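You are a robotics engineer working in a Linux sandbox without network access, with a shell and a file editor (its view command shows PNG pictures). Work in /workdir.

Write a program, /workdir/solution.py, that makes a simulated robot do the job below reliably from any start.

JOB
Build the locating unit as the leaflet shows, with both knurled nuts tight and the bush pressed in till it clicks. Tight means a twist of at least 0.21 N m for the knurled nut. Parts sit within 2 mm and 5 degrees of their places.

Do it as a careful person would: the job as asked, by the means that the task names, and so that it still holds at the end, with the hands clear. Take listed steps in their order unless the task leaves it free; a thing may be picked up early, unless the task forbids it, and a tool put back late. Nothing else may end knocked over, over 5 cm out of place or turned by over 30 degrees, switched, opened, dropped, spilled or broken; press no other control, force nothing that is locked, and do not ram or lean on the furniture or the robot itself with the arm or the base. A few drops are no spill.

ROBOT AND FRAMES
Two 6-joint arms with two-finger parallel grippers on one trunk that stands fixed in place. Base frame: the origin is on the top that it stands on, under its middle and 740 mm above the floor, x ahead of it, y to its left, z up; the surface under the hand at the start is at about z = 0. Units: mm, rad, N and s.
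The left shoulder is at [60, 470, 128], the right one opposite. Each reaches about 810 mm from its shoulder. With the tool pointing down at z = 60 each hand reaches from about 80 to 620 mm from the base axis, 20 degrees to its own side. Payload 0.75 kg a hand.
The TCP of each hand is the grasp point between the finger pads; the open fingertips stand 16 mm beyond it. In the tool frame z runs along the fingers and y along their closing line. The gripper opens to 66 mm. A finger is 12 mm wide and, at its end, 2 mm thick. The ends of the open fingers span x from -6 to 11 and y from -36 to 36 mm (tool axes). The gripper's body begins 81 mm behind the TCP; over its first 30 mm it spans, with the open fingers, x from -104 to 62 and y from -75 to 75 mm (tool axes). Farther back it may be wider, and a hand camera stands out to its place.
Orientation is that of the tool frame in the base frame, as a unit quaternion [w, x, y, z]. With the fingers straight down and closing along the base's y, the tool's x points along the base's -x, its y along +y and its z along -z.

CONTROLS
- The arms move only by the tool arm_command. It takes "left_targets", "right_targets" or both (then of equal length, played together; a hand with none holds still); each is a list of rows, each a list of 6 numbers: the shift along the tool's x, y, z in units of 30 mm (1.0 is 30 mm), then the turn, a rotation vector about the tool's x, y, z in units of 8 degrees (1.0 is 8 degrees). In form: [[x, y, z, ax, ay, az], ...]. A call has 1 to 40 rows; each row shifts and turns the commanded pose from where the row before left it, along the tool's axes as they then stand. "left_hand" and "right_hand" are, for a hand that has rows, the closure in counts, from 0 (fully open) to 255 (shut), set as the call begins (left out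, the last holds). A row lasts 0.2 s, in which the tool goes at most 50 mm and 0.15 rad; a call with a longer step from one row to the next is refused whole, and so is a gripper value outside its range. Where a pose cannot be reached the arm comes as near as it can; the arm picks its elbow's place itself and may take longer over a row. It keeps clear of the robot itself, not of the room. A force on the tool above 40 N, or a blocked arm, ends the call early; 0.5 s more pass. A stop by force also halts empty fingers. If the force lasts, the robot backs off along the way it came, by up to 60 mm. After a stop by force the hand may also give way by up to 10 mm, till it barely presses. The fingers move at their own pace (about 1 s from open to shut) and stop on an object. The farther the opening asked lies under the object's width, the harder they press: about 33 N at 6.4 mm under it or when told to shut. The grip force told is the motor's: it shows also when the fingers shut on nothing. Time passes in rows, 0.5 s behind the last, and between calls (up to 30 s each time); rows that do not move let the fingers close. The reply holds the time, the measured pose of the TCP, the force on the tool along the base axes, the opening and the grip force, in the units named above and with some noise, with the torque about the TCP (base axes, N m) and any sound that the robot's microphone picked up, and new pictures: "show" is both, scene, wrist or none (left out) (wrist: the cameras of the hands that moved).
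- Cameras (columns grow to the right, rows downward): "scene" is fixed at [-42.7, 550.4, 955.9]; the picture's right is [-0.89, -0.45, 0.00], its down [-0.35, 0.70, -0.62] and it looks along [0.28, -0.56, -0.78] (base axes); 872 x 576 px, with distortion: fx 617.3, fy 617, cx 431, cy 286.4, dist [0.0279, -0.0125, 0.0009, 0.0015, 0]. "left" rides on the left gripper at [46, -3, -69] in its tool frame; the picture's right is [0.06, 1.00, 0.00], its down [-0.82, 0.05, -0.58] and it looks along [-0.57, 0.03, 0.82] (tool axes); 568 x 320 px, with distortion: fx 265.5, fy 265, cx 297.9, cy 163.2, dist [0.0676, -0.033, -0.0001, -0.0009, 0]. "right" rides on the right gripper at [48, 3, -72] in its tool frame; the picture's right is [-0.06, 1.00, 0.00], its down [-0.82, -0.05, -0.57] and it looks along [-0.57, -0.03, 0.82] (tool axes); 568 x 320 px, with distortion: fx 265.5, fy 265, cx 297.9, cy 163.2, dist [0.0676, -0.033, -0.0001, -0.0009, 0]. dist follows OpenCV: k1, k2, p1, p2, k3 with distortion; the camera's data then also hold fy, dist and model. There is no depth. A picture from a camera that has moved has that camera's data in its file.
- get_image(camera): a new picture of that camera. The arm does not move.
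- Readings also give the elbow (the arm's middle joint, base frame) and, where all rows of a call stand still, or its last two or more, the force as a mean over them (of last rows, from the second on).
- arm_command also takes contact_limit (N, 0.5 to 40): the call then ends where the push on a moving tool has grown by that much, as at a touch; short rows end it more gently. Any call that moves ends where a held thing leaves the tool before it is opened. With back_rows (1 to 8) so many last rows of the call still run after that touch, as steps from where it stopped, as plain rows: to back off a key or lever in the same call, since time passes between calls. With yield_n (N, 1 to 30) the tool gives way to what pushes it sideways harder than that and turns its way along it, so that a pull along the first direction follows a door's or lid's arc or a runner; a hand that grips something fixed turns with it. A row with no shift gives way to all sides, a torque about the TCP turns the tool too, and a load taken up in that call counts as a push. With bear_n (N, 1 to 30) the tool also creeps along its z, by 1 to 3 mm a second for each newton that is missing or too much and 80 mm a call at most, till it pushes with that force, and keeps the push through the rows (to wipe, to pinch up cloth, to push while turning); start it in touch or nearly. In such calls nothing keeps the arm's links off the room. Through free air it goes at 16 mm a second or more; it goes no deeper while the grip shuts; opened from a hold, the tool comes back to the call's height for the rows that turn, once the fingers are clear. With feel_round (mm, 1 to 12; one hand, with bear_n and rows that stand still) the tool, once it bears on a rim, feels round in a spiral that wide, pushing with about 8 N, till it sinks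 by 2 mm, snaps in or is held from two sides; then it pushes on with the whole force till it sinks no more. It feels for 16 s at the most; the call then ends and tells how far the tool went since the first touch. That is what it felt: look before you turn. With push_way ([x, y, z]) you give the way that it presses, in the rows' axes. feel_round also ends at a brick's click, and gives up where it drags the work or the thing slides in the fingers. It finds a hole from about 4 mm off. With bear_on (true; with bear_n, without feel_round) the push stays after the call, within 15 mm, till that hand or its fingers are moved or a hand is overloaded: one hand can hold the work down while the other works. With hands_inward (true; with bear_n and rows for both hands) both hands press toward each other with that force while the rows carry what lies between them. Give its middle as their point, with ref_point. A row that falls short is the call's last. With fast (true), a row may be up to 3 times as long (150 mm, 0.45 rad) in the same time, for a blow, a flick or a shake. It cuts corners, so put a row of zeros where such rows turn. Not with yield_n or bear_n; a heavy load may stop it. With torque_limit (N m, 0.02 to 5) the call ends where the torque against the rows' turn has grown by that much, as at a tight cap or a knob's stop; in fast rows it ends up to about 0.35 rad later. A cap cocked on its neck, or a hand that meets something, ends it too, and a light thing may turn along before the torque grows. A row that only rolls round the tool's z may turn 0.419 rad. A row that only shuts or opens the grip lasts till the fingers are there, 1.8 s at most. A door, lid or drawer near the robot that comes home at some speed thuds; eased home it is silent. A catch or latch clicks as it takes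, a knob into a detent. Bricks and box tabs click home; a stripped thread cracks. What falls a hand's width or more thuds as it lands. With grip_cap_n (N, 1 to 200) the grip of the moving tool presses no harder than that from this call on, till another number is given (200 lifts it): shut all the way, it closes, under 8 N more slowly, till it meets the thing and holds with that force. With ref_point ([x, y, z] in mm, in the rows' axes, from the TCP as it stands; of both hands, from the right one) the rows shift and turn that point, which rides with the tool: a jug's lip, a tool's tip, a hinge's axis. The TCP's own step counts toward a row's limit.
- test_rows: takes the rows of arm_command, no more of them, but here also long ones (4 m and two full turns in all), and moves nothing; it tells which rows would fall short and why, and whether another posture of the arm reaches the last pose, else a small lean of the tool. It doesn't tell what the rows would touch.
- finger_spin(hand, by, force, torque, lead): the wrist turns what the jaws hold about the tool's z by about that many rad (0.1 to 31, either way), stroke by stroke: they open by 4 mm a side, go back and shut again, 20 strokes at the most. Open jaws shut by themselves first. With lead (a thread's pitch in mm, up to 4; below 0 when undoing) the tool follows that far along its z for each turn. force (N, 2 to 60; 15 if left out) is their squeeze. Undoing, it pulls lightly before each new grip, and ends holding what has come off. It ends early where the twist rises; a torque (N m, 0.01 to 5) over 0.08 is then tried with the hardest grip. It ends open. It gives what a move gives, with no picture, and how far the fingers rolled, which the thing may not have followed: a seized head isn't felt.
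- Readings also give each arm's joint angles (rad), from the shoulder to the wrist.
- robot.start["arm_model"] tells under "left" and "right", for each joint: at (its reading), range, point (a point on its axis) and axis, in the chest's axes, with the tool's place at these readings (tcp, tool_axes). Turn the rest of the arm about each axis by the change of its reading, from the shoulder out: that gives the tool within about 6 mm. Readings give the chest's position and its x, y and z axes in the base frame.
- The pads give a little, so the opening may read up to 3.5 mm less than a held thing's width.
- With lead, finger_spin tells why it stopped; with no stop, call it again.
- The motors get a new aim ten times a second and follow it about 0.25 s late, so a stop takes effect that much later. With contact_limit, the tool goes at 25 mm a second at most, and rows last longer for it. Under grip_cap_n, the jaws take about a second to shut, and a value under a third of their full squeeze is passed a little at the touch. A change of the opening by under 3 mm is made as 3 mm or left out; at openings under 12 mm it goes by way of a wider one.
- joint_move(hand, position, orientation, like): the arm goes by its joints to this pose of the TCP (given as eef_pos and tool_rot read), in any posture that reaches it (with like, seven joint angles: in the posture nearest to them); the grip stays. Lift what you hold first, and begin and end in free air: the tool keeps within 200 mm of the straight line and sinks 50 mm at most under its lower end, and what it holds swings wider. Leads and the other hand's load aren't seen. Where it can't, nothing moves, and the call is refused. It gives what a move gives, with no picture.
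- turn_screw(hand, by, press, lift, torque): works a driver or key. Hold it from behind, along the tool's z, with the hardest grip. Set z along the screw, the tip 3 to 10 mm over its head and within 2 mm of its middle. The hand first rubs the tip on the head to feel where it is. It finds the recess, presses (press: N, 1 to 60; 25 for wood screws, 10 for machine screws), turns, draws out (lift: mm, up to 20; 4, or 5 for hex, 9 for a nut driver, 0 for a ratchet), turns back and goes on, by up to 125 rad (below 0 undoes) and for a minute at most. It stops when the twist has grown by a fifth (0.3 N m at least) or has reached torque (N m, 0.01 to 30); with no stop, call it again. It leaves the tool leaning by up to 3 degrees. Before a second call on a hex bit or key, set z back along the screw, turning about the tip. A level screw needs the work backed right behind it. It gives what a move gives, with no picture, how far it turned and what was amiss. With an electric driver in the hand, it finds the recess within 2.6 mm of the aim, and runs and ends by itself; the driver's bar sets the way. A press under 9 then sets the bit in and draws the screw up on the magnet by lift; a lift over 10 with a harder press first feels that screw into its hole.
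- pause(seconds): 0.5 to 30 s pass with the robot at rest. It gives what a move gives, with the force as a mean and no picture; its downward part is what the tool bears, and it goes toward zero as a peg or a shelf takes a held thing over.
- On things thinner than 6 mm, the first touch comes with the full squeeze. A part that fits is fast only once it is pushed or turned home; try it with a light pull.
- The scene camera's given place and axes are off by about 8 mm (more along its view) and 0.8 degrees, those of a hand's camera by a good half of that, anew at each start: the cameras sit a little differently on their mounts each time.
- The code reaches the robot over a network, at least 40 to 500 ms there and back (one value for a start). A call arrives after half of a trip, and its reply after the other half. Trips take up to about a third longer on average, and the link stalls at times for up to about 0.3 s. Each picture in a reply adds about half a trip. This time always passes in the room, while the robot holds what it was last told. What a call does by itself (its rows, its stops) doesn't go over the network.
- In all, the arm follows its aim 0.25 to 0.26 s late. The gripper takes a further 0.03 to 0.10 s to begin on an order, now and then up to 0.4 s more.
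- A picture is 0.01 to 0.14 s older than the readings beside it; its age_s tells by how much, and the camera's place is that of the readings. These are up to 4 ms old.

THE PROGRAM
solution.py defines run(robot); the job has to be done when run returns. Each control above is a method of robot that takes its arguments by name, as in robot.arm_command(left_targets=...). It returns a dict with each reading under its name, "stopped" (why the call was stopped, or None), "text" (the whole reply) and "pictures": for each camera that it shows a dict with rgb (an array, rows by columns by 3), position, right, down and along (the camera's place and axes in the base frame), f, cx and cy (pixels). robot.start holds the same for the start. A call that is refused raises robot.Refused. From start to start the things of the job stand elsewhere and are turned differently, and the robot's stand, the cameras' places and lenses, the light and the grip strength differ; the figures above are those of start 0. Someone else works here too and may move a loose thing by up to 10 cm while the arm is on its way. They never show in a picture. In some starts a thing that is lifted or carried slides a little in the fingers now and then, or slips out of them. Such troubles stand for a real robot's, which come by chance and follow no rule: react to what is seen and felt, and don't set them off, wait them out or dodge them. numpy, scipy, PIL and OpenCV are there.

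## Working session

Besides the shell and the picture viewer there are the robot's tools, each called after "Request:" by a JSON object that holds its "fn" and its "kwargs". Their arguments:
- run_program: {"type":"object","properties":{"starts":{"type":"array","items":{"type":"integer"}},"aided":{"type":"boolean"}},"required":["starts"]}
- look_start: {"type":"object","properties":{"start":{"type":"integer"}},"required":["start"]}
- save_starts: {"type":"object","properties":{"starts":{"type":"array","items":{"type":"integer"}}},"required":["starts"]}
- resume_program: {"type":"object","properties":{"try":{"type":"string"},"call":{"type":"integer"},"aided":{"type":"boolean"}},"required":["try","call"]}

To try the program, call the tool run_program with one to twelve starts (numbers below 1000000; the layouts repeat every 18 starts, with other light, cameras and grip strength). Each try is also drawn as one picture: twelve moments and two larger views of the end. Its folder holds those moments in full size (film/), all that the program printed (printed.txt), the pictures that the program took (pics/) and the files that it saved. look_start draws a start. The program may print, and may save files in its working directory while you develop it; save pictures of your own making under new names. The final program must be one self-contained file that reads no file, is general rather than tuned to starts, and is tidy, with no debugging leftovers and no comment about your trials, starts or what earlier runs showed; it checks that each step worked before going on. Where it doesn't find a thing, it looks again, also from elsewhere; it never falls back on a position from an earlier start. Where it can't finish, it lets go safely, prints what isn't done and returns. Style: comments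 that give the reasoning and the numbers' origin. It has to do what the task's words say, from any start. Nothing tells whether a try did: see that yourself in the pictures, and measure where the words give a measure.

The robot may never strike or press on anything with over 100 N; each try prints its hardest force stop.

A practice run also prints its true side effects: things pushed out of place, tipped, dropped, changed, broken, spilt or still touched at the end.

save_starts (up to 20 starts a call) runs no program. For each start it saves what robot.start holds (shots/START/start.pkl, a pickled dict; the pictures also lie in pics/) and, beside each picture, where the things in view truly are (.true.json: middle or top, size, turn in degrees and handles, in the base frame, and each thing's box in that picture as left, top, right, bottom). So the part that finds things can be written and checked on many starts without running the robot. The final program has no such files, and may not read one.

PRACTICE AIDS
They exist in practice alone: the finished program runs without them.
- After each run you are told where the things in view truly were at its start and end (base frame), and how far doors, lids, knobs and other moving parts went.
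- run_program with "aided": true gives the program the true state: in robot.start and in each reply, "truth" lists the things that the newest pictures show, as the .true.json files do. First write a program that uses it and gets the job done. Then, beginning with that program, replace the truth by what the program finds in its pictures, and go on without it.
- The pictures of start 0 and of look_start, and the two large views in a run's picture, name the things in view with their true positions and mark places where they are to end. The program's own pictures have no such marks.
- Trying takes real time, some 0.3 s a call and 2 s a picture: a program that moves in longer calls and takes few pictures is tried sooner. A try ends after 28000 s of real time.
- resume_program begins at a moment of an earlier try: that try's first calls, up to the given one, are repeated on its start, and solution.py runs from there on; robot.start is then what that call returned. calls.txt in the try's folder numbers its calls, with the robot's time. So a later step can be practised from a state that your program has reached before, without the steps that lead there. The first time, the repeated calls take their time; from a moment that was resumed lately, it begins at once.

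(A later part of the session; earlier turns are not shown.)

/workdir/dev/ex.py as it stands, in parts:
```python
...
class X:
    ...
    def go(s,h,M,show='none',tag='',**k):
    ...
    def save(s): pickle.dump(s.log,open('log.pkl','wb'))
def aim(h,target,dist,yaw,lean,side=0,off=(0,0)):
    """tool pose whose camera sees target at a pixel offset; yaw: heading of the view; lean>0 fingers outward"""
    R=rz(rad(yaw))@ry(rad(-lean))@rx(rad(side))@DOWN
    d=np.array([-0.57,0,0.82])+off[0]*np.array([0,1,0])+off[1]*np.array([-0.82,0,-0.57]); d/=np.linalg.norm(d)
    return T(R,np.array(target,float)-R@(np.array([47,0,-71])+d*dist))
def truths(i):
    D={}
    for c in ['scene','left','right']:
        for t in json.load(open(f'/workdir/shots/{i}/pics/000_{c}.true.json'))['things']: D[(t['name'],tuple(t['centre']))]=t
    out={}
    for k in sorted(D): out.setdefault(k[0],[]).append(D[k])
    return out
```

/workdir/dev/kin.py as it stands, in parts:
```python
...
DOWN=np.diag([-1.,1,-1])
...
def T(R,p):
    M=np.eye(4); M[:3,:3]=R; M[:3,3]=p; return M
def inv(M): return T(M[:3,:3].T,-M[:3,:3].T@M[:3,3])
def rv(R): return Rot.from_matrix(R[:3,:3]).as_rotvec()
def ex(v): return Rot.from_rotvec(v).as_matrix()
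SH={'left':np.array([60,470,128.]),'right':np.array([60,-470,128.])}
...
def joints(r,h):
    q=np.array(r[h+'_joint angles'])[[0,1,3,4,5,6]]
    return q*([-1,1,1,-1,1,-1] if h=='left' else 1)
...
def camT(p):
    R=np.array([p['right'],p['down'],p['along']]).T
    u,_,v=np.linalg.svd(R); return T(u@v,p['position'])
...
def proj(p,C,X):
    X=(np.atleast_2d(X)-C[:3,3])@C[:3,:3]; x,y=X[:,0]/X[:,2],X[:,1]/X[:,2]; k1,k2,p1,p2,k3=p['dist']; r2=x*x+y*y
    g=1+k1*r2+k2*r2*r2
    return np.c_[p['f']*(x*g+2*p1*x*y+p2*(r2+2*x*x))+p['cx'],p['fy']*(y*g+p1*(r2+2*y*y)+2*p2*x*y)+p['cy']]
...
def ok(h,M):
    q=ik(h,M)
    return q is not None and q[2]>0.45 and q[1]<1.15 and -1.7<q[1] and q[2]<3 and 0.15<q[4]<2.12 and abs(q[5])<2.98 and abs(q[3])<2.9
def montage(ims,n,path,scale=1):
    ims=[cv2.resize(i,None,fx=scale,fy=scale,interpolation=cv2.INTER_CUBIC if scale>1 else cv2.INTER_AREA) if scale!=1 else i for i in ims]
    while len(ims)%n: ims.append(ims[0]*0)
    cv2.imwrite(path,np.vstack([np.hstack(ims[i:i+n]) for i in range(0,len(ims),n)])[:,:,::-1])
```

View /workdir/tmp/a.png

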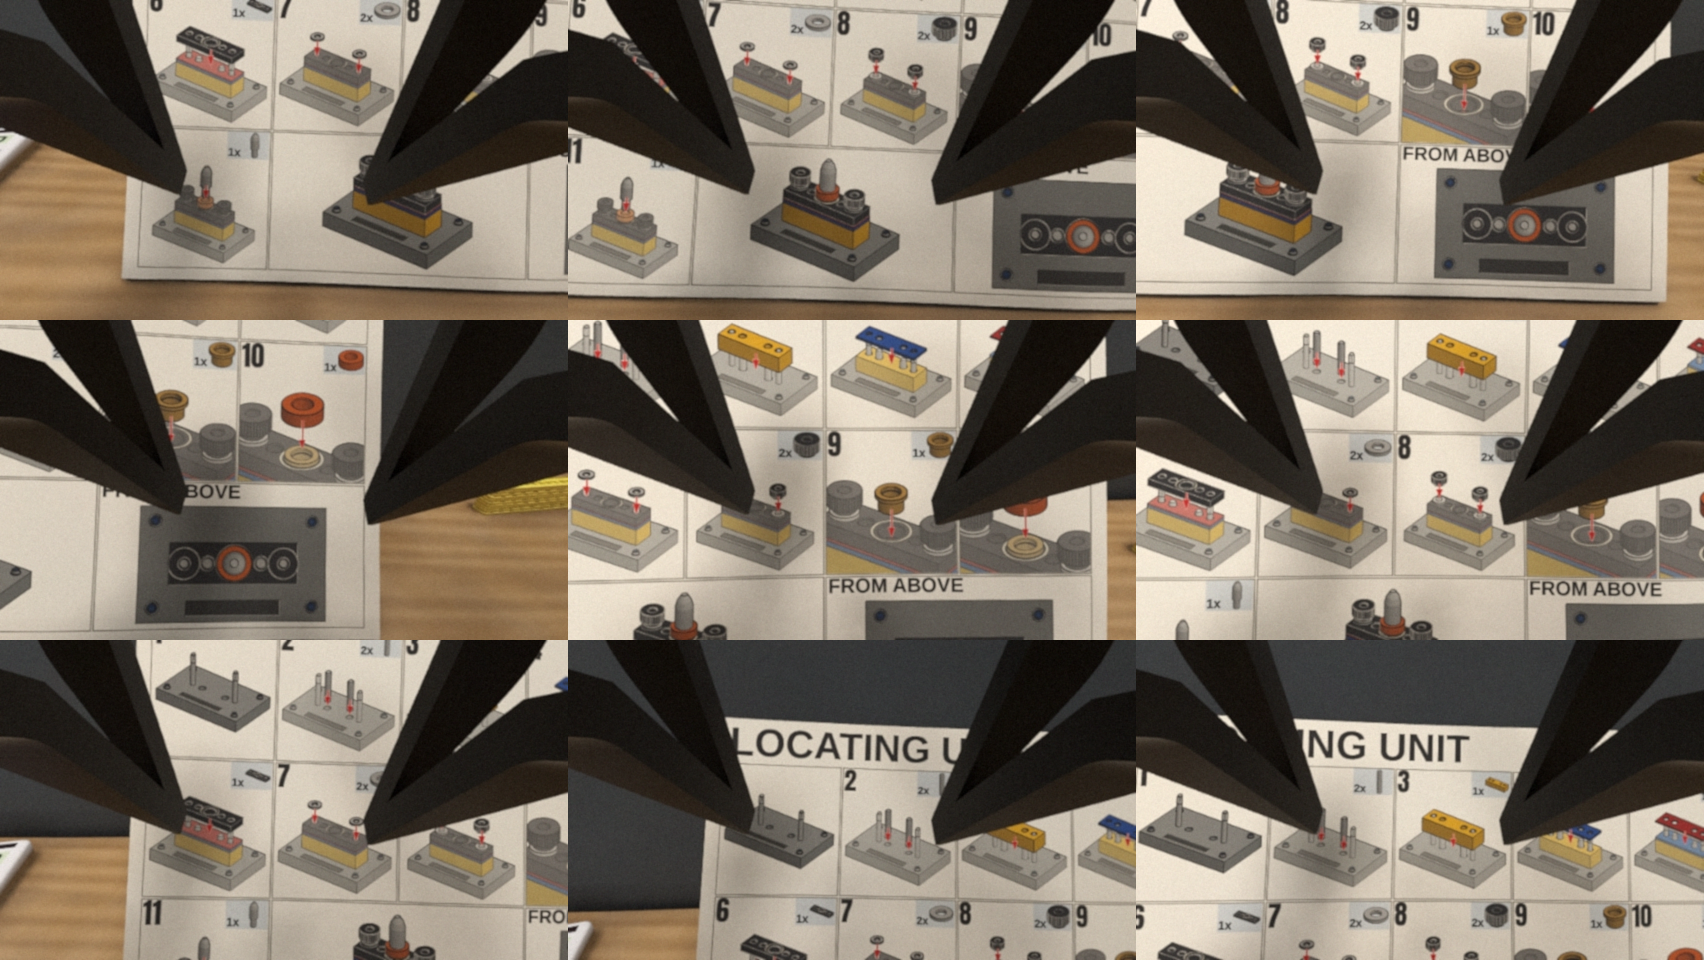

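View /workdir/tmp/b.png

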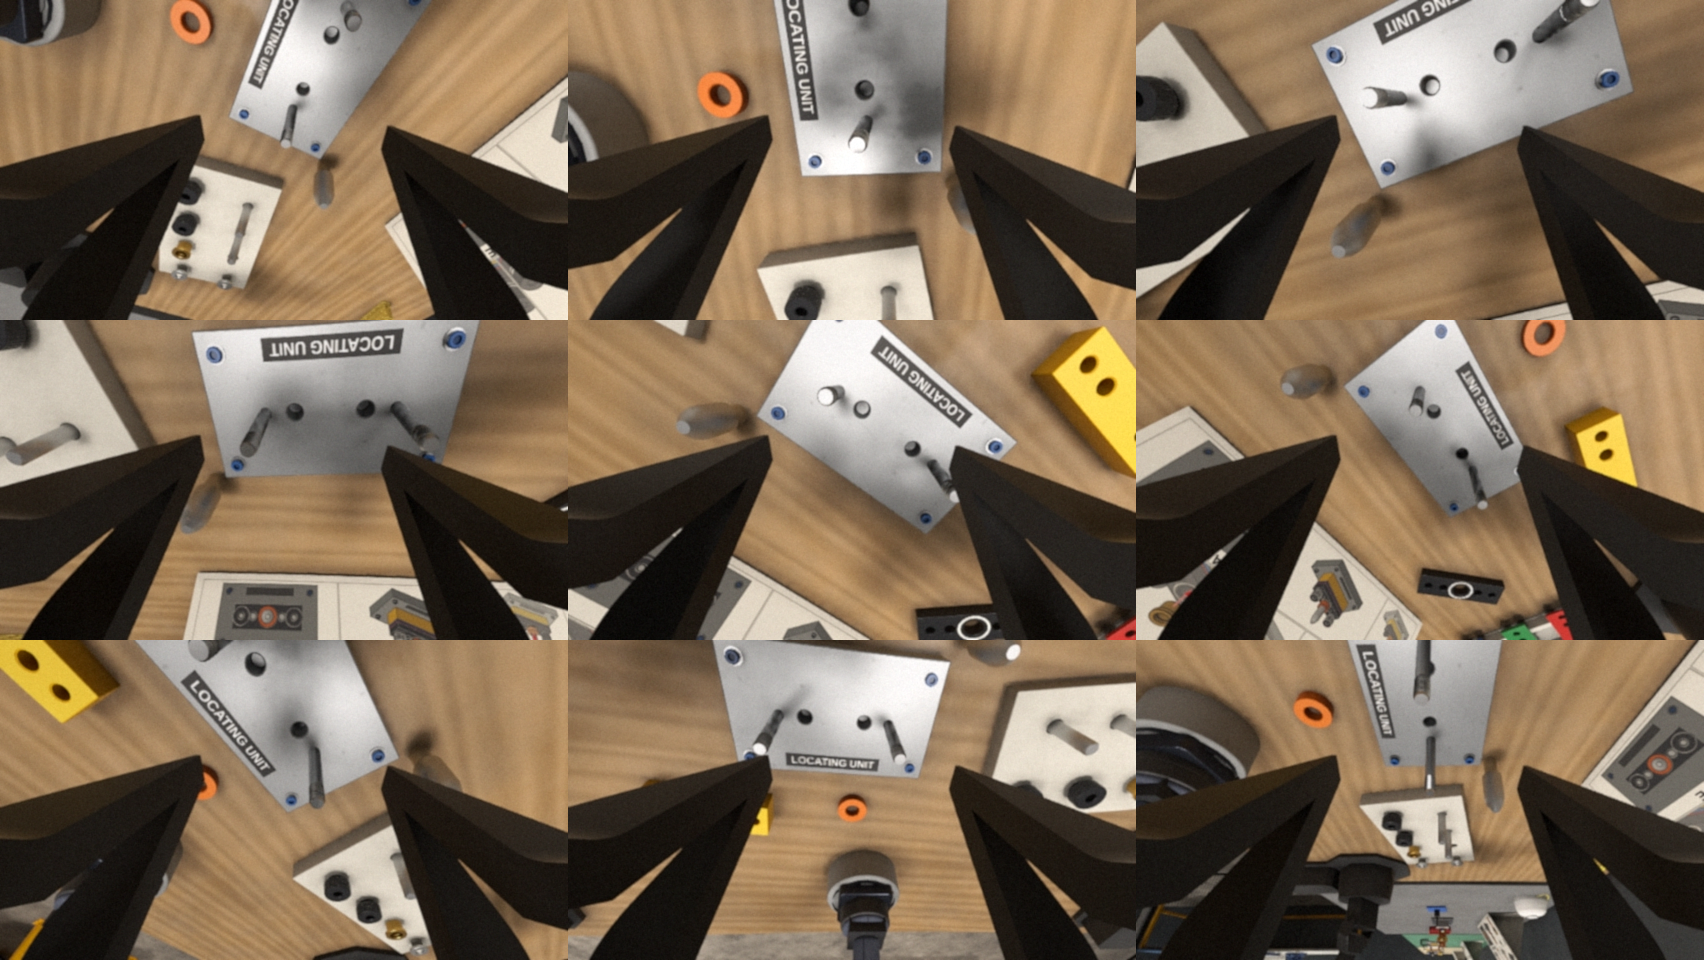

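View /workdir/tmp/c.png

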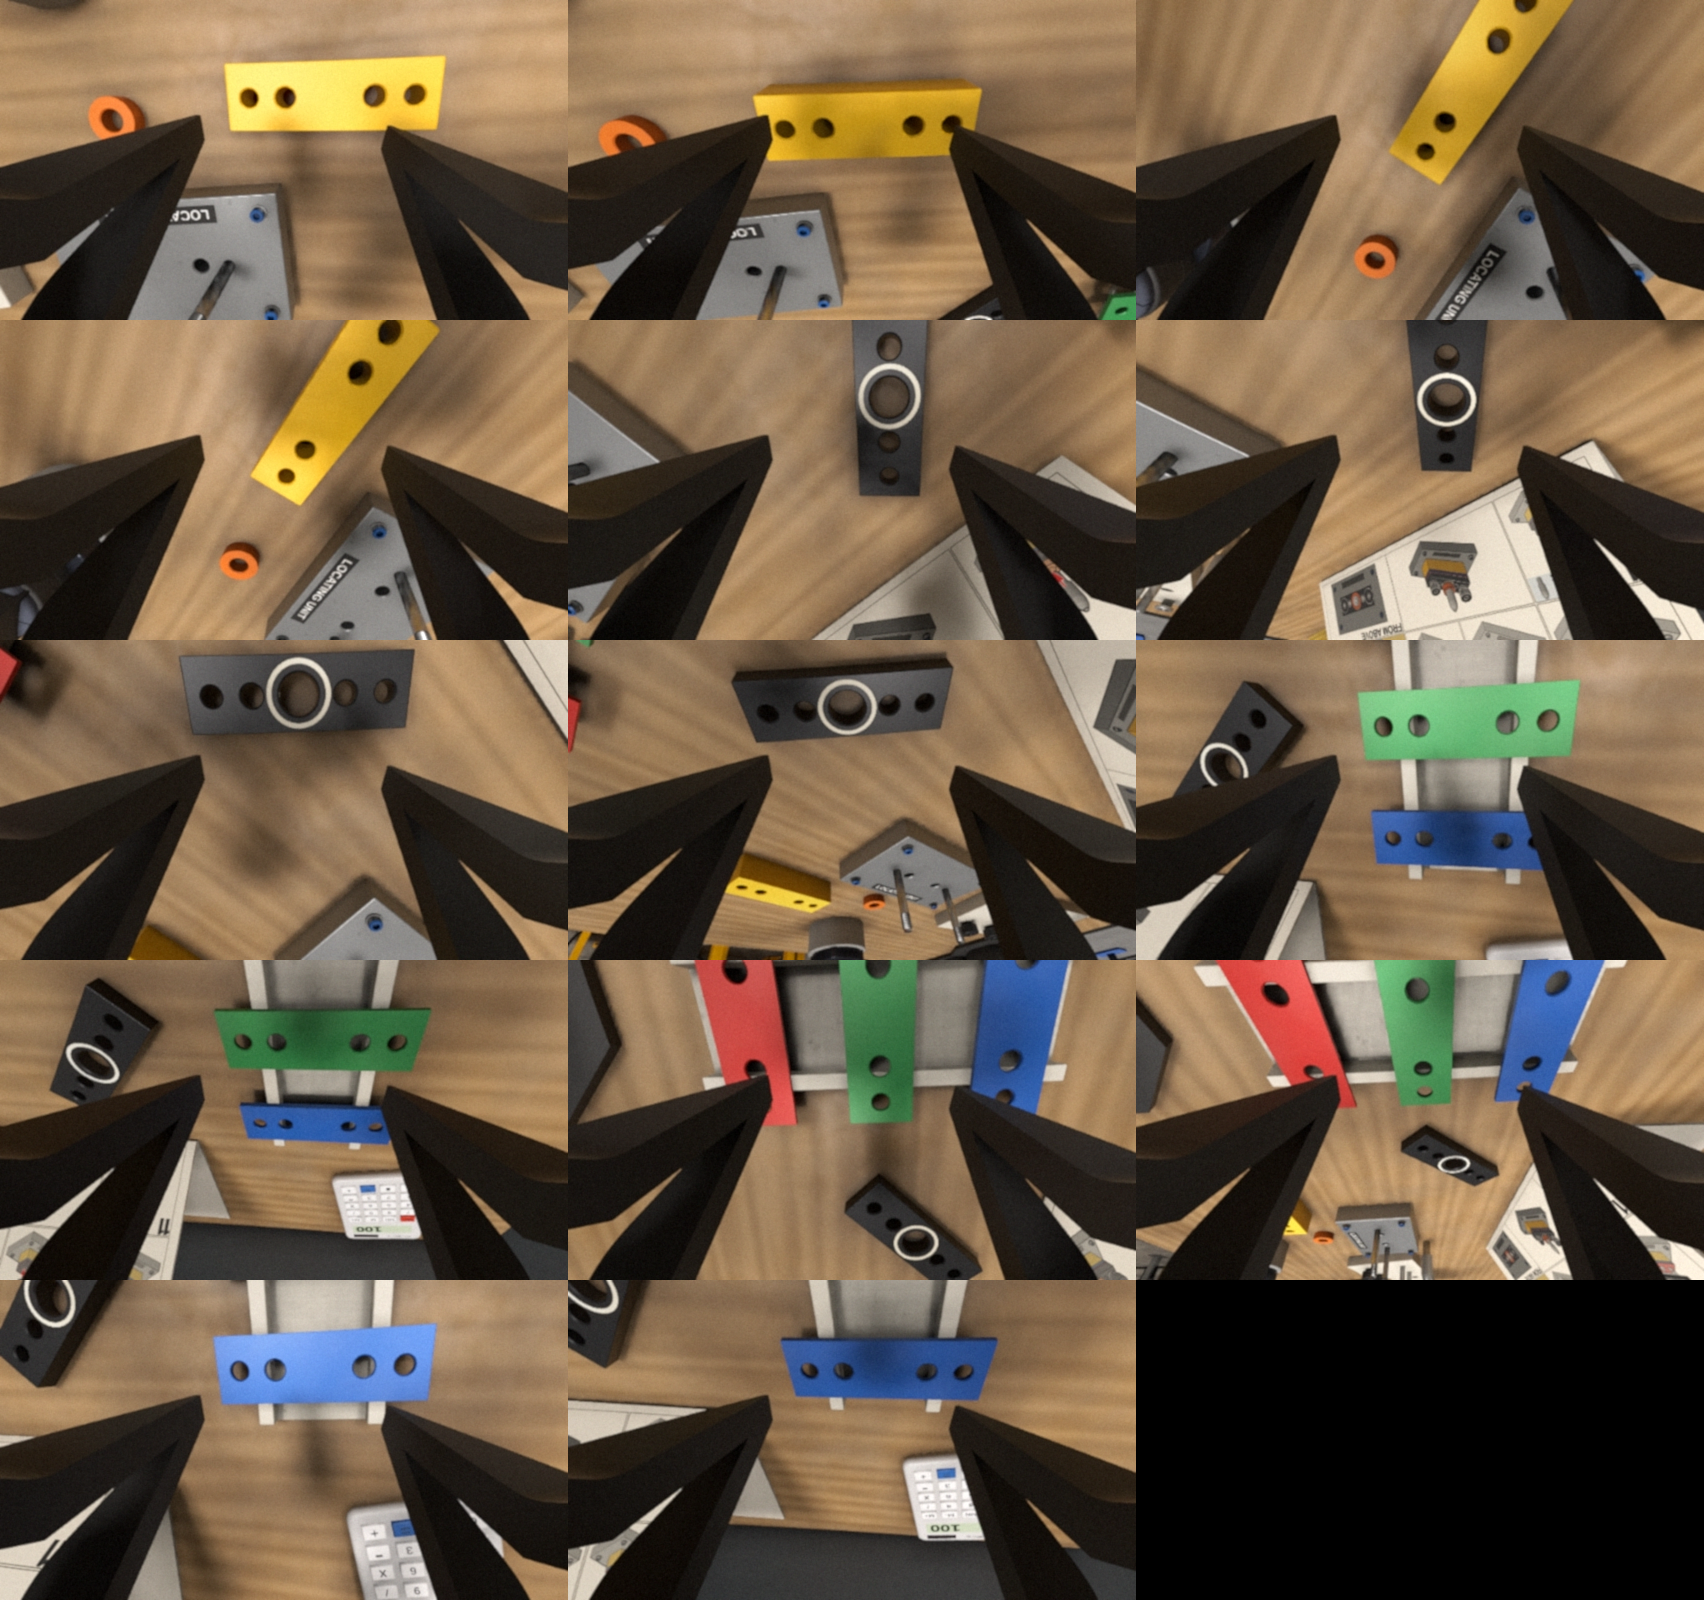

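View /workdir/tmp/d.png

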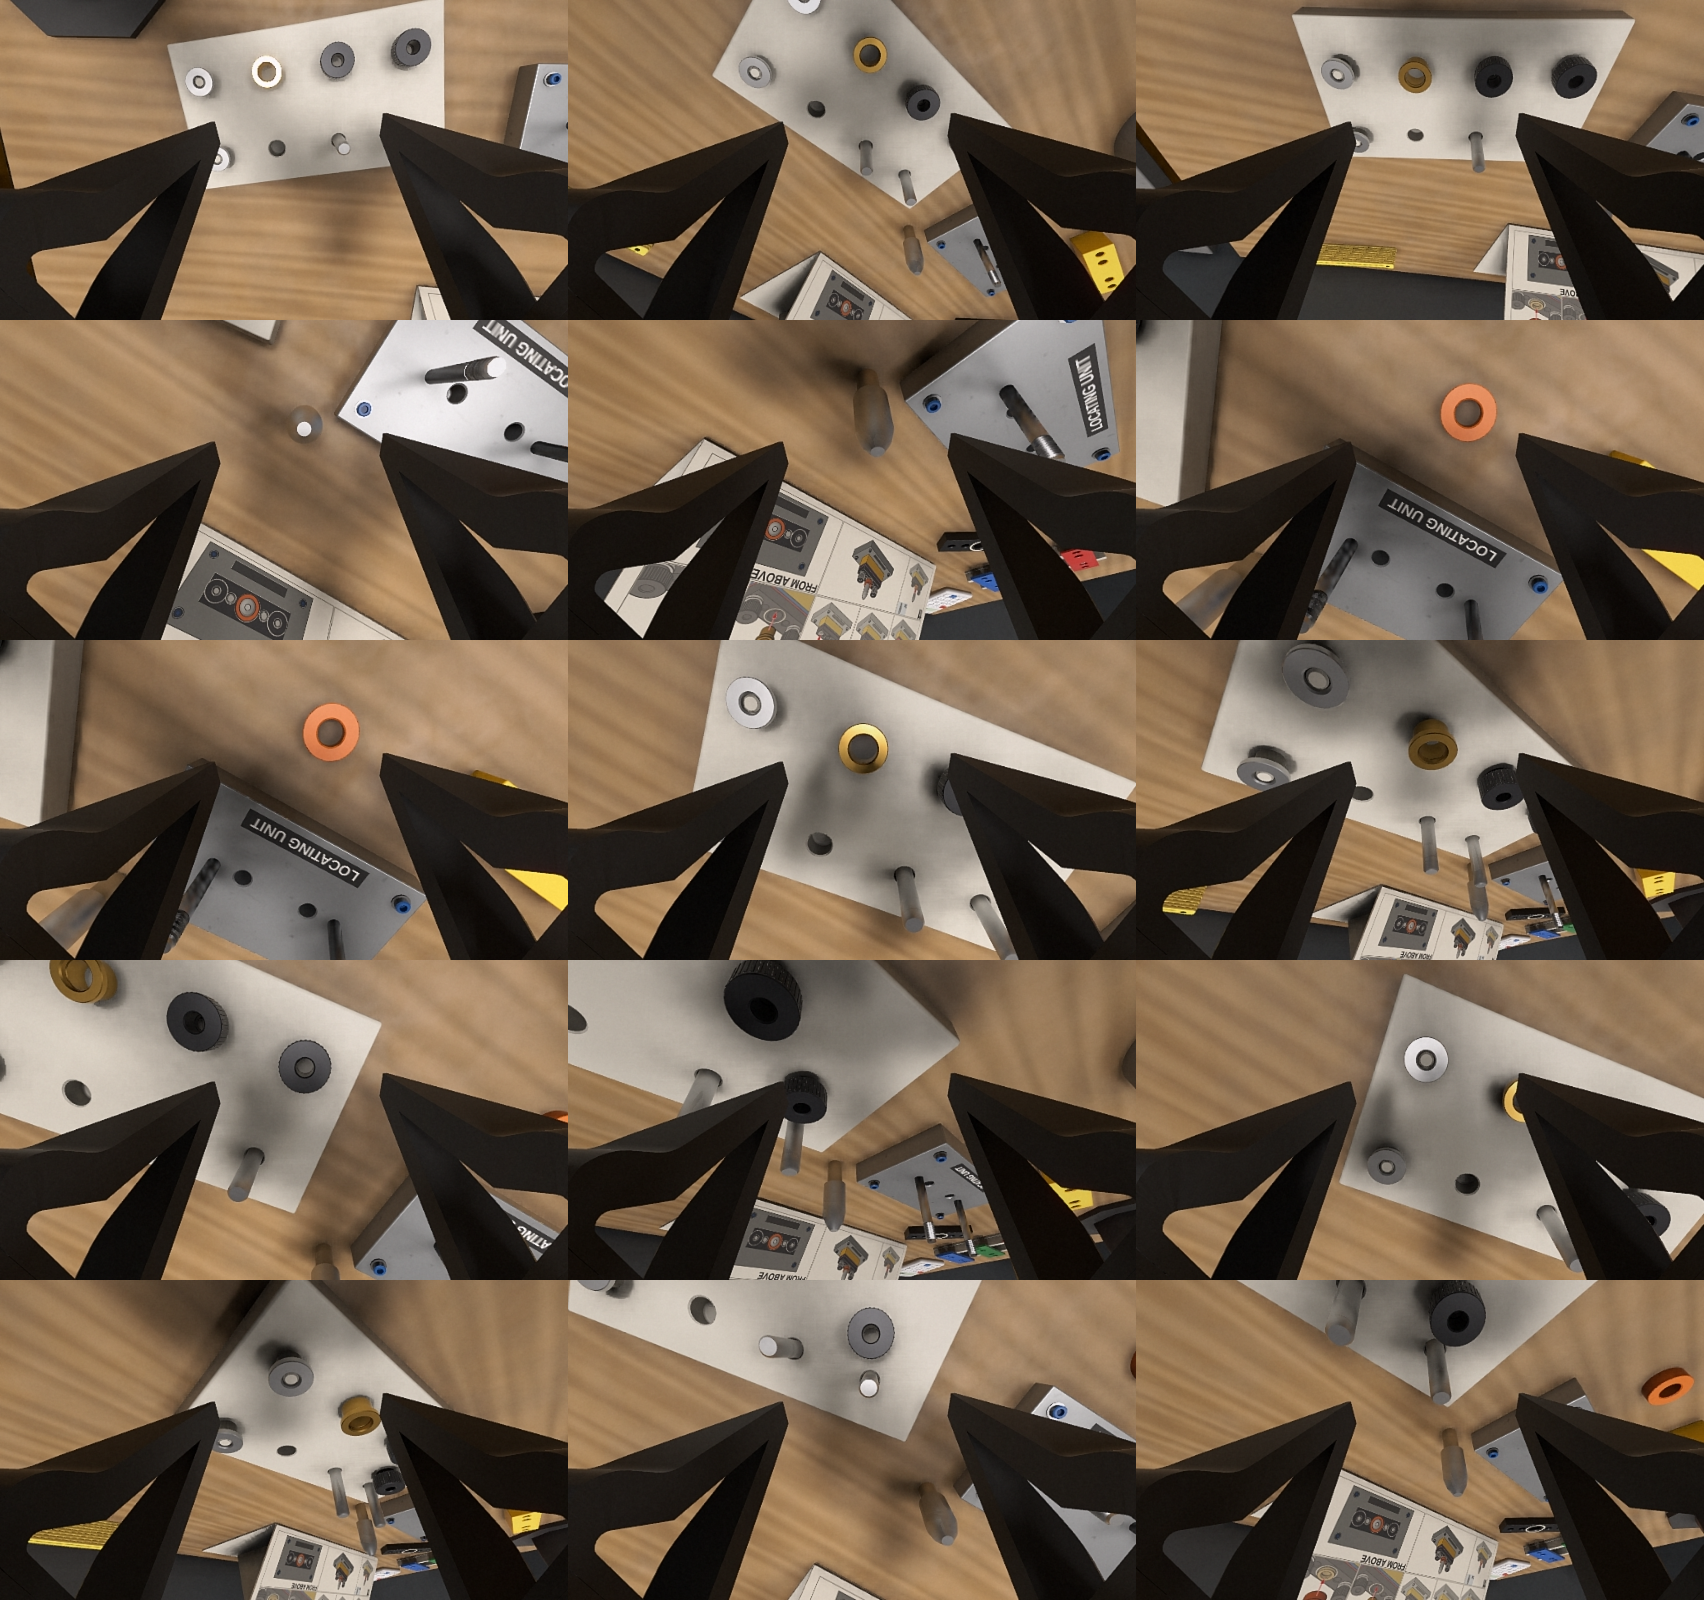

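```bash
cd /workdir
cat > dev/fit.py <<'EOF'
from kin import *
from scipy.optimize import least_squares
def circle(x,y,z,r,n=None):
    n=n or int(max(14,r*2.5)); a=(np.arange(n)+.5)*2*np.pi/n
    return np.c_[x+r*np.cos(a),y+r*np.sin(a),np.full(n,z),-np.sin(a),np.cos(a),np.zeros(n)]
def seg(a,b,n=None):
    a,b=np.array(a,float),np.array(b,float); L=np.linalg.norm(b-a); n=n or int(max(3,L/4))
    return np.c_[a+((np.arange(n)+.5)/n)[:,None]*(b-a),np.tile((b-a)/L,(n,1))]
def rect(x,y,z,hx,hy,n=(None,None)):
    c=[(x-hx,y-hy,z),(x+hx,y-hy,z),(x+hx,y+hy,z),(x-hx,y+hy,z)]
    return np.vstack([seg(c[i],c[(i+1)%4],n[i%2]) for i in range(4)])
def prep(p):
    if 'img' not in p: p['img']=cv2.GaussianBlur(p['rgb'].astype(np.float32),(0,0),0.7)
    return p['img']
def fmask(p):
    if 'fm' not in p:
        g=cv2.GaussianBlur(p['rgb'].max(2),(0,0),1.5)
        m=np.zeros(g.shape,np.uint8)
        cv2.fillPoly(m,[np.array([(0,140),(205,100),(230,140),(160,320),(0,320)]),np.array([(568,150),(385,105),(365,140),(430,320),(568,320)])],1)
        p['fm']=cv2.dilate(m&(g<70),np.ones((9,9),np.uint8))
    return p['fm']
def pn(p,C,E):
    uv=proj(p,C,E[:,:3]); t=proj(p,C,E[:,:3]+.1*E[:,3:6])-uv; t/=np.linalg.norm(t,axis=1)[:,None]+1e-12
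    return uv,np.c_[-t[:,1],t[:,0]]
def valid(p,C,E,uv):
    H,W=p['rgb'].shape[:2]
    v=(uv[:,0]>3)&(uv[:,0]<W-4)&(uv[:,1]>3)&(uv[:,1]<H-4)&((E[:,:3]-C[:3,3])@C[:3,2]>20)
    if H==320:
        i=np.clip(uv.round(),0,[W-1,H-1]).astype(int); v&=fmask(p)[i[:,1],i[:,0]]==0
    return v
def search(p,uv,n,reach):
    s=np.arange(-reach-1,reach+1.01,.5); P=(uv[:,None]+s[None,:,None]*n[:,None]).astype(np.float32)
    I=cv2.remap(prep(p),P[...,0],P[...,1],cv2.INTER_CUBIC,borderMode=cv2.BORDER_REPLICATE)
    g=np.linalg.norm(I[:,2:]-I[:,:-2],axis=2); s=s[1:-1]
    pk=(g[:,1:-1]>g[:,:-2])&(g[:,1:-1]>=g[:,2:])
    sc=np.where(pk,np.sqrt(g[:,1:-1])*np.exp(-.5*(s[1:-1]/reach)**2),0); k=sc.argmax(1)+1; i=np.arange(len(uv))
    a,b,c=g[i,k-1],g[i,k],g[i,k+1]
    return s[k]+.25*(a-c)/np.minimum(a-2*b+c,-1e-6),np.where(sc.max(1)>0,b,0)
def shift(p,uv,n,R=40):
    I=prep(p); gx=cv2.Sobel(I,-1,1,0)/8; gy=cv2.Sobel(I,-1,0,1)/8
    H,W=I.shape[:2]; S=np.zeros((2*R+1,2*R+1))
    gx=np.pad(gx*(1-fmask(p))[...,None],((R,R),(R,R),(0,0))); gy=np.pad(gy*(1-fmask(p))[...,None],((R,R),(R,R),(0,0)))
    for (u,v),(a,b) in zip(uv.round().astype(int),n):
        X,Y=gx[v:v+2*R+1,u:u+2*R+1],gy[v:v+2*R+1,u:u+2*R+1]
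        S+=np.minimum(np.maximum(np.linalg.norm(X*a+Y*b,axis=2)-np.linalg.norm(X*b-Y*a,axis=2),0),15)
    S=cv2.GaussianBlur(S,(0,0),1.5); v,u=np.unravel_index(S.argmax(),S.shape)
    return np.array([u-R,v-R])
def move(C,d): return C@T(ex(d[3:]),d[:3])
def fitcam(p,C0,E,coarse=True,sig=(15,.06)):
    C=C0
    if coarse:
        uv,n=pn(p,C,E); v=valid(p,C,E,uv)
        if v.sum()<30: return None
        d=shift(p,uv[v],n[v]); C=move(C,np.array([0,0,0,d[1]/p['f']*.93,-d[0]/p['f']*.93,0]))
    for reach in(9,9,6,6,4,3,2,2):
        uv,n=pn(p,C,E); v=valid(p,C,E,uv); uv,n,Ev=uv[v],n[v],E[v]
        if v.sum()<20: return None
        o,g=search(p,uv,n,reach); tgt=uv+o[:,None]*n; w=np.minimum(g/20,1)*(g>5)
        def res(d):
            M=move(C,d); D=inv(C0)@M
            return np.r_[w*((proj(p,M,Ev[:,:3])-tgt)*n).sum(1),D[:3,3]/sig[0],rv(D)/sig[1]]
        s=least_squares(res,np.zeros(6),loss='cauchy',f_scale=reach/5,x_scale=[1,1,1,.005,.005,.005],max_nfev=8); C=move(C,s.x)
    r=((proj(p,C,Ev[:,:3])-tgt)*n).sum(1); good=(abs(r)<1)&(g>5)
    idx=np.where(v)[0]
    return dict(C=C,frac=good.mean(),n=good.sum(),idx=idx[good],tgt=tgt[good],nrm=n[good],rms=np.sqrt((r[good]**2).mean()))
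def draw(p,C,E,sc=1):
    im=cv2.resize(p['rgb'],None,fx=sc,fy=sc,interpolation=cv2.INTER_CUBIC); uv=proj(p,C,E[:,:3]); v=valid(p,C,E,uv)
    for u,w in (uv[v]+.5)*sc-.5: cv2.circle(im,(int(round(u)),int(round(w))),0 if sc<2 else 1,(255,0,255),-1)
    return im
def tr(M,E): return np.c_[E[:,:3]@M[:3,:3].T+M[:3,3],E[:,3:6]@M[:3,:3].T]
EOF
cat > tmp/t.py <<'EOF'
import sys; sys.path.insert(0,'/workdir/dev')
from ex import *; from fit import *
L=pickle.load(open('runs/004_start4/log.pkl','rb'))
def base(g):
    hx,hy,sx,sy,sr,sz,dy,dr,lx,lhx,lhy=g
    return np.vstack([rect(0,0,20,hx,hy,(28,45)),rect(lx,0,20,lhx,lhy,(4,20))]+[circle(0,s*dy,20,dr,16) for s in(-1,1)]+[circle(a*sx,b*sy,sz,sr,14) for a in(-1,1) for b in(-1,1)])
g=np.array([55,90,41,76,4.5,25,26,7,-40,7,45.])
B=T(np.eye(3),[254,37,0])
rs=[r for r in L if r['tag']=='base']
Cs=[camT(r['pictures']['left']) for r in rs]
for it in range(4):
    F=[fitcam(r['pictures']['left'],C,tr(B,base(g)),coarse=it==0) for r,C in zip(rs,Cs)]
    def res(x):
        gg=x[:11]; E=tr(B,base(gg)); out=[(gg-g)/5,[(gg[1]-90)*10]]
        for i,(r,f) in enumerate(zip(rs,F)):
            out.append(((proj(r['pictures']['left'],move(f['C'],x[11+6*i:17+6*i]),E[f['idx'],:3])-f['tgt'])*f['nrm']).sum(1))
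        return np.concatenate(out)
    s=least_squares(res,np.r_[g,np.zeros(6*len(rs))],x_scale='jac',loss='cauchy',f_scale=.4,max_nfev=10); g=s.x[:11]
    Cs=[move(f['C'],s.x[11+6*i:17+6*i]) for i,f in enumerate(F)]
    print(g,[round(f['frac'],2) for f in F])
for r,C,f in zip(rs,Cs,F):
    C0=camT(r['pictures']['left']); print(C[:3,3]-C0[:3,3],np.degrees(rv(C@inv(C0))),np.degrees(joints(r,'left')).round(),round(f['rms'],2))
montage([draw(r['pictures']['left'],C,tr(B,base(g)),2)[:400,300:1000] for r,C in zip(rs,Cs)][:6],2,'tmp/a.png')
EOF
python3 tmp/t.py
```

```text
[ 54.76  90.    41.35  76.59   4.84  23.87  26.25   6.82 -39.7    6.75  45.36] [np.float64(0.84), np.float64(0.86), np.float64(0.87), np.float64(0.74), np.float64(0.83), np.float64(0.83), np.float64(0.52), np.float64(0.83), np.float64(0.6)]
[ 54.7   90.    41.46  76.77   4.98  23.63  26.3    6.77 -39.54   6.77  45.49] [np.float64(0.89), np.float64(0.9), np.float64(0.87), np.float64(0.82), np.float64(0.89), np.float64(0.91), np.float64(0.88), np.float64(0.9), np.float64(0.64)]
[ 54.71  90.    41.51  76.81   5.02  23.64  26.3    6.77 -39.48   6.83  45.5 ] [np.float64(0.9), np.float64(0.91), np.float64(0.88), np.float64(0.86), np.float64(0.9), np.float64(0.9), np.float64(0.87), np.float64(0.91), np.float64(0.62)]
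[ 54.71  90.    41.49  76.79   5.03  23.7   26.28   6.77 -39.48   6.82  45.48] [np.float64(0.9), np.float64(0.89), np.float64(0.88), np.float64(0.86), np.float64(0.9), np.float64(0.9), np.float64(0.88), np.float64(0.9), np.float64(0.64)]
[12.39 -8.15 -2.63] [-3.95  2.45 -6.76] [-66.  16.  75.   0.  90.  -6.] 0.28
[19.59 -8.14 -6.53] [-3.92  5.49 -7.08] [-70.  49.  32.   8. 118.  22.] 0.28
[12.29 -3.88  1.14] [-7.22  3.32 -5.78] [-59.  44.  45. -13. 108. -41.] 0.29
[ 7.29 -6.33  1.21] [-4.36  3.01 -6.42] [-68.  23.  73.   0.  85. -68.] 0.33
[ 5.8  -9.04  5.81] [-5.84  1.84 -5.9 ] [ -62.   23.   72.  -10.   85. -101.] 0.25
[  0.4  -12.45   3.33] [-4.04  2.4  -7.32] [ -69.   28.   55.    0.   96. -129.] 0.27
[ 17.31 -15.13  -4.85] [-4.04  2.53 -6.38] [-64.  23.  74.   1.  85.  56.] 0.31
[ 15.01 -21.89  -2.95] [-3.87  2.3  -7.1 ] [-63.  25.  63.   0.  92. 107.] 0.26
[22.17  2.98 15.31] [-3.65  1.16 -4.83] [-55.  -3. 106. -13.  61.  40.] 0.38
```

View /workdir/tmp/a.png

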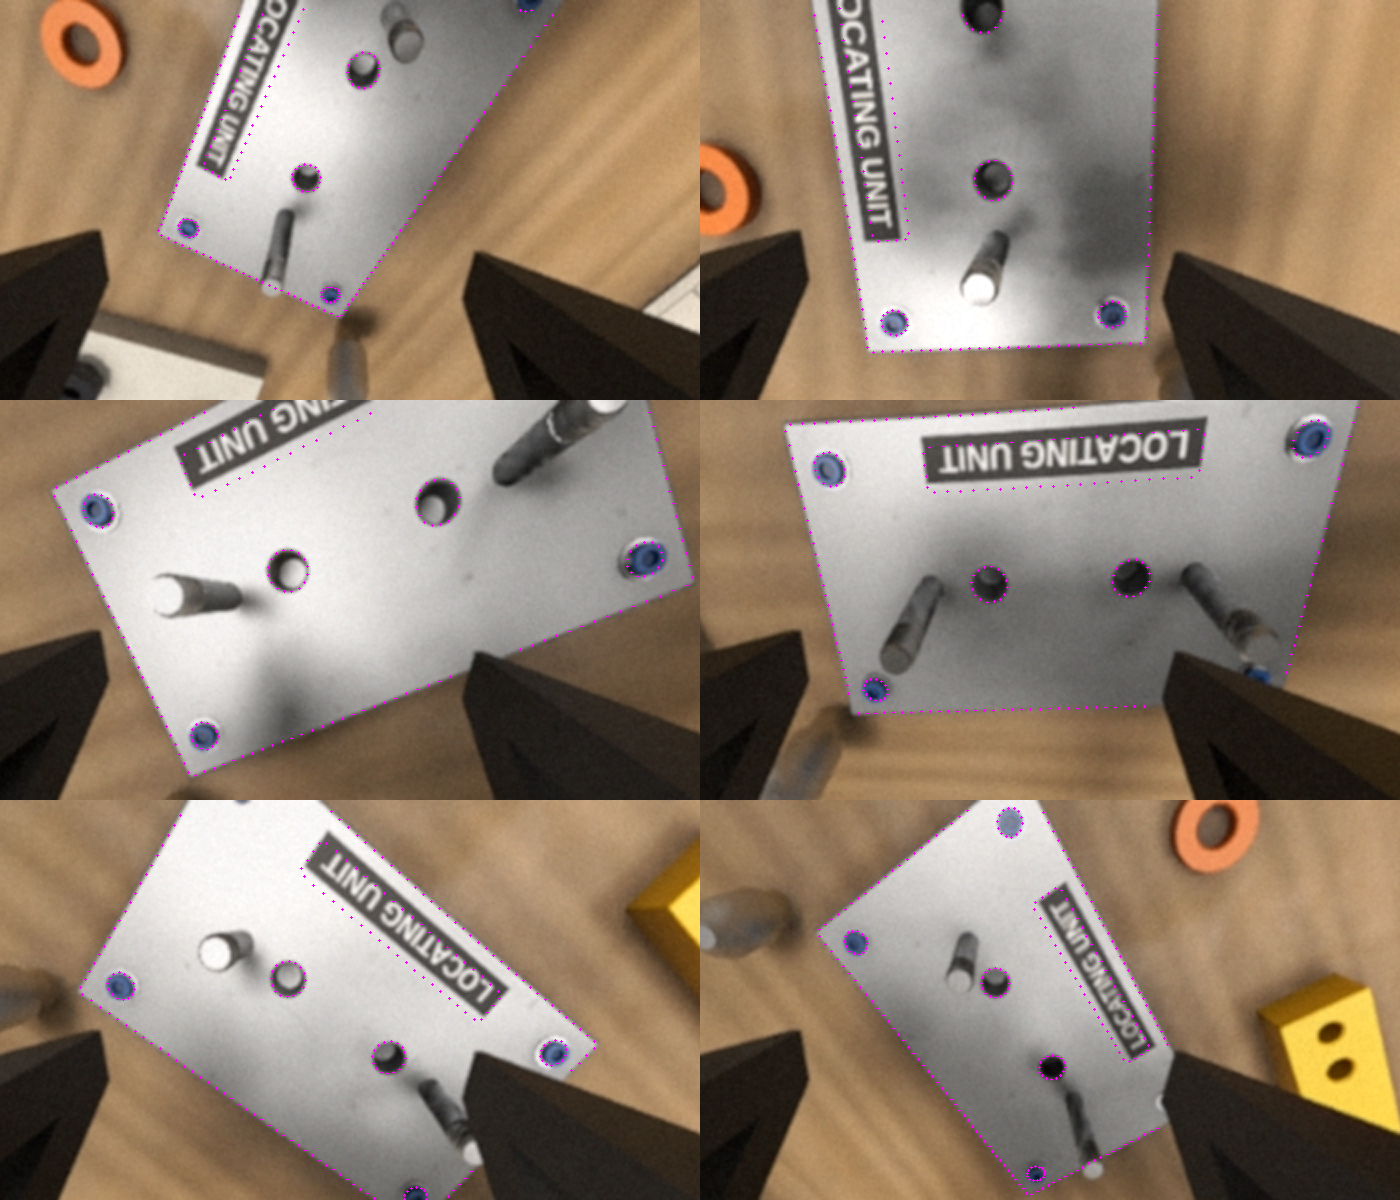

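```bash
cd /workdir; cat > solution.py <<'EOF'
import sys,os; sys.path.insert(0,'/workdir/dev')
from ex import *
def run(robot):
    i=int(os.getcwd().split('start')[-1]); x=X(robot); t=truths(i); rng=np.random.default_rng(i)
    B={10:[240,36],6:[325,58],16:[300,95],13:[332,-57]}[i]; B=np.r_[B,20.]
    park={'left':T(DOWN,[330,480,260]),'right':T(DOWN,[330,-480,260])}
    for h in SH: x.go(h,park[h])
    for h in SH:
        own=t['green shim'][0]['centre'] if h=='left' and 'green shim' in t else t['parts board'][0]['centre'] if h=='right' else t['pin retainer'][0]['centre']
        for tag,c,N in[('own',np.array(own),12),('base',B,26)]:
            n=0
            while n<N:
                head=np.degrees(np.arctan2(*(c-SH[h])[1::-1]))
                M=aim(h,c,rng.uniform(190,300),head+rng.uniform(-120,120),rng.uniform(-25,20),rng.uniform(-25,25),off=(0,-0.22))
                if not ok(h,M) or not 135<M[2,3]<300 or not 150<M[0,3]<385: continue
                x.go(h,M,'wrist',tag); n+=1
        x.go(h,T(DOWN,[250,230*(1 if h=='left' else -1),170]))
        for c in(50,100,150,200,255,0):
            x.go(h,x.cmd[h],**{h+'_hand':c}); x.go(h,x.cmd[h],'wrist','finger')
        x.go(h,park[h])
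    x.go('left',park['left'],'scene','scene')
    x.save()
EOF
```

```text
(no output)
```

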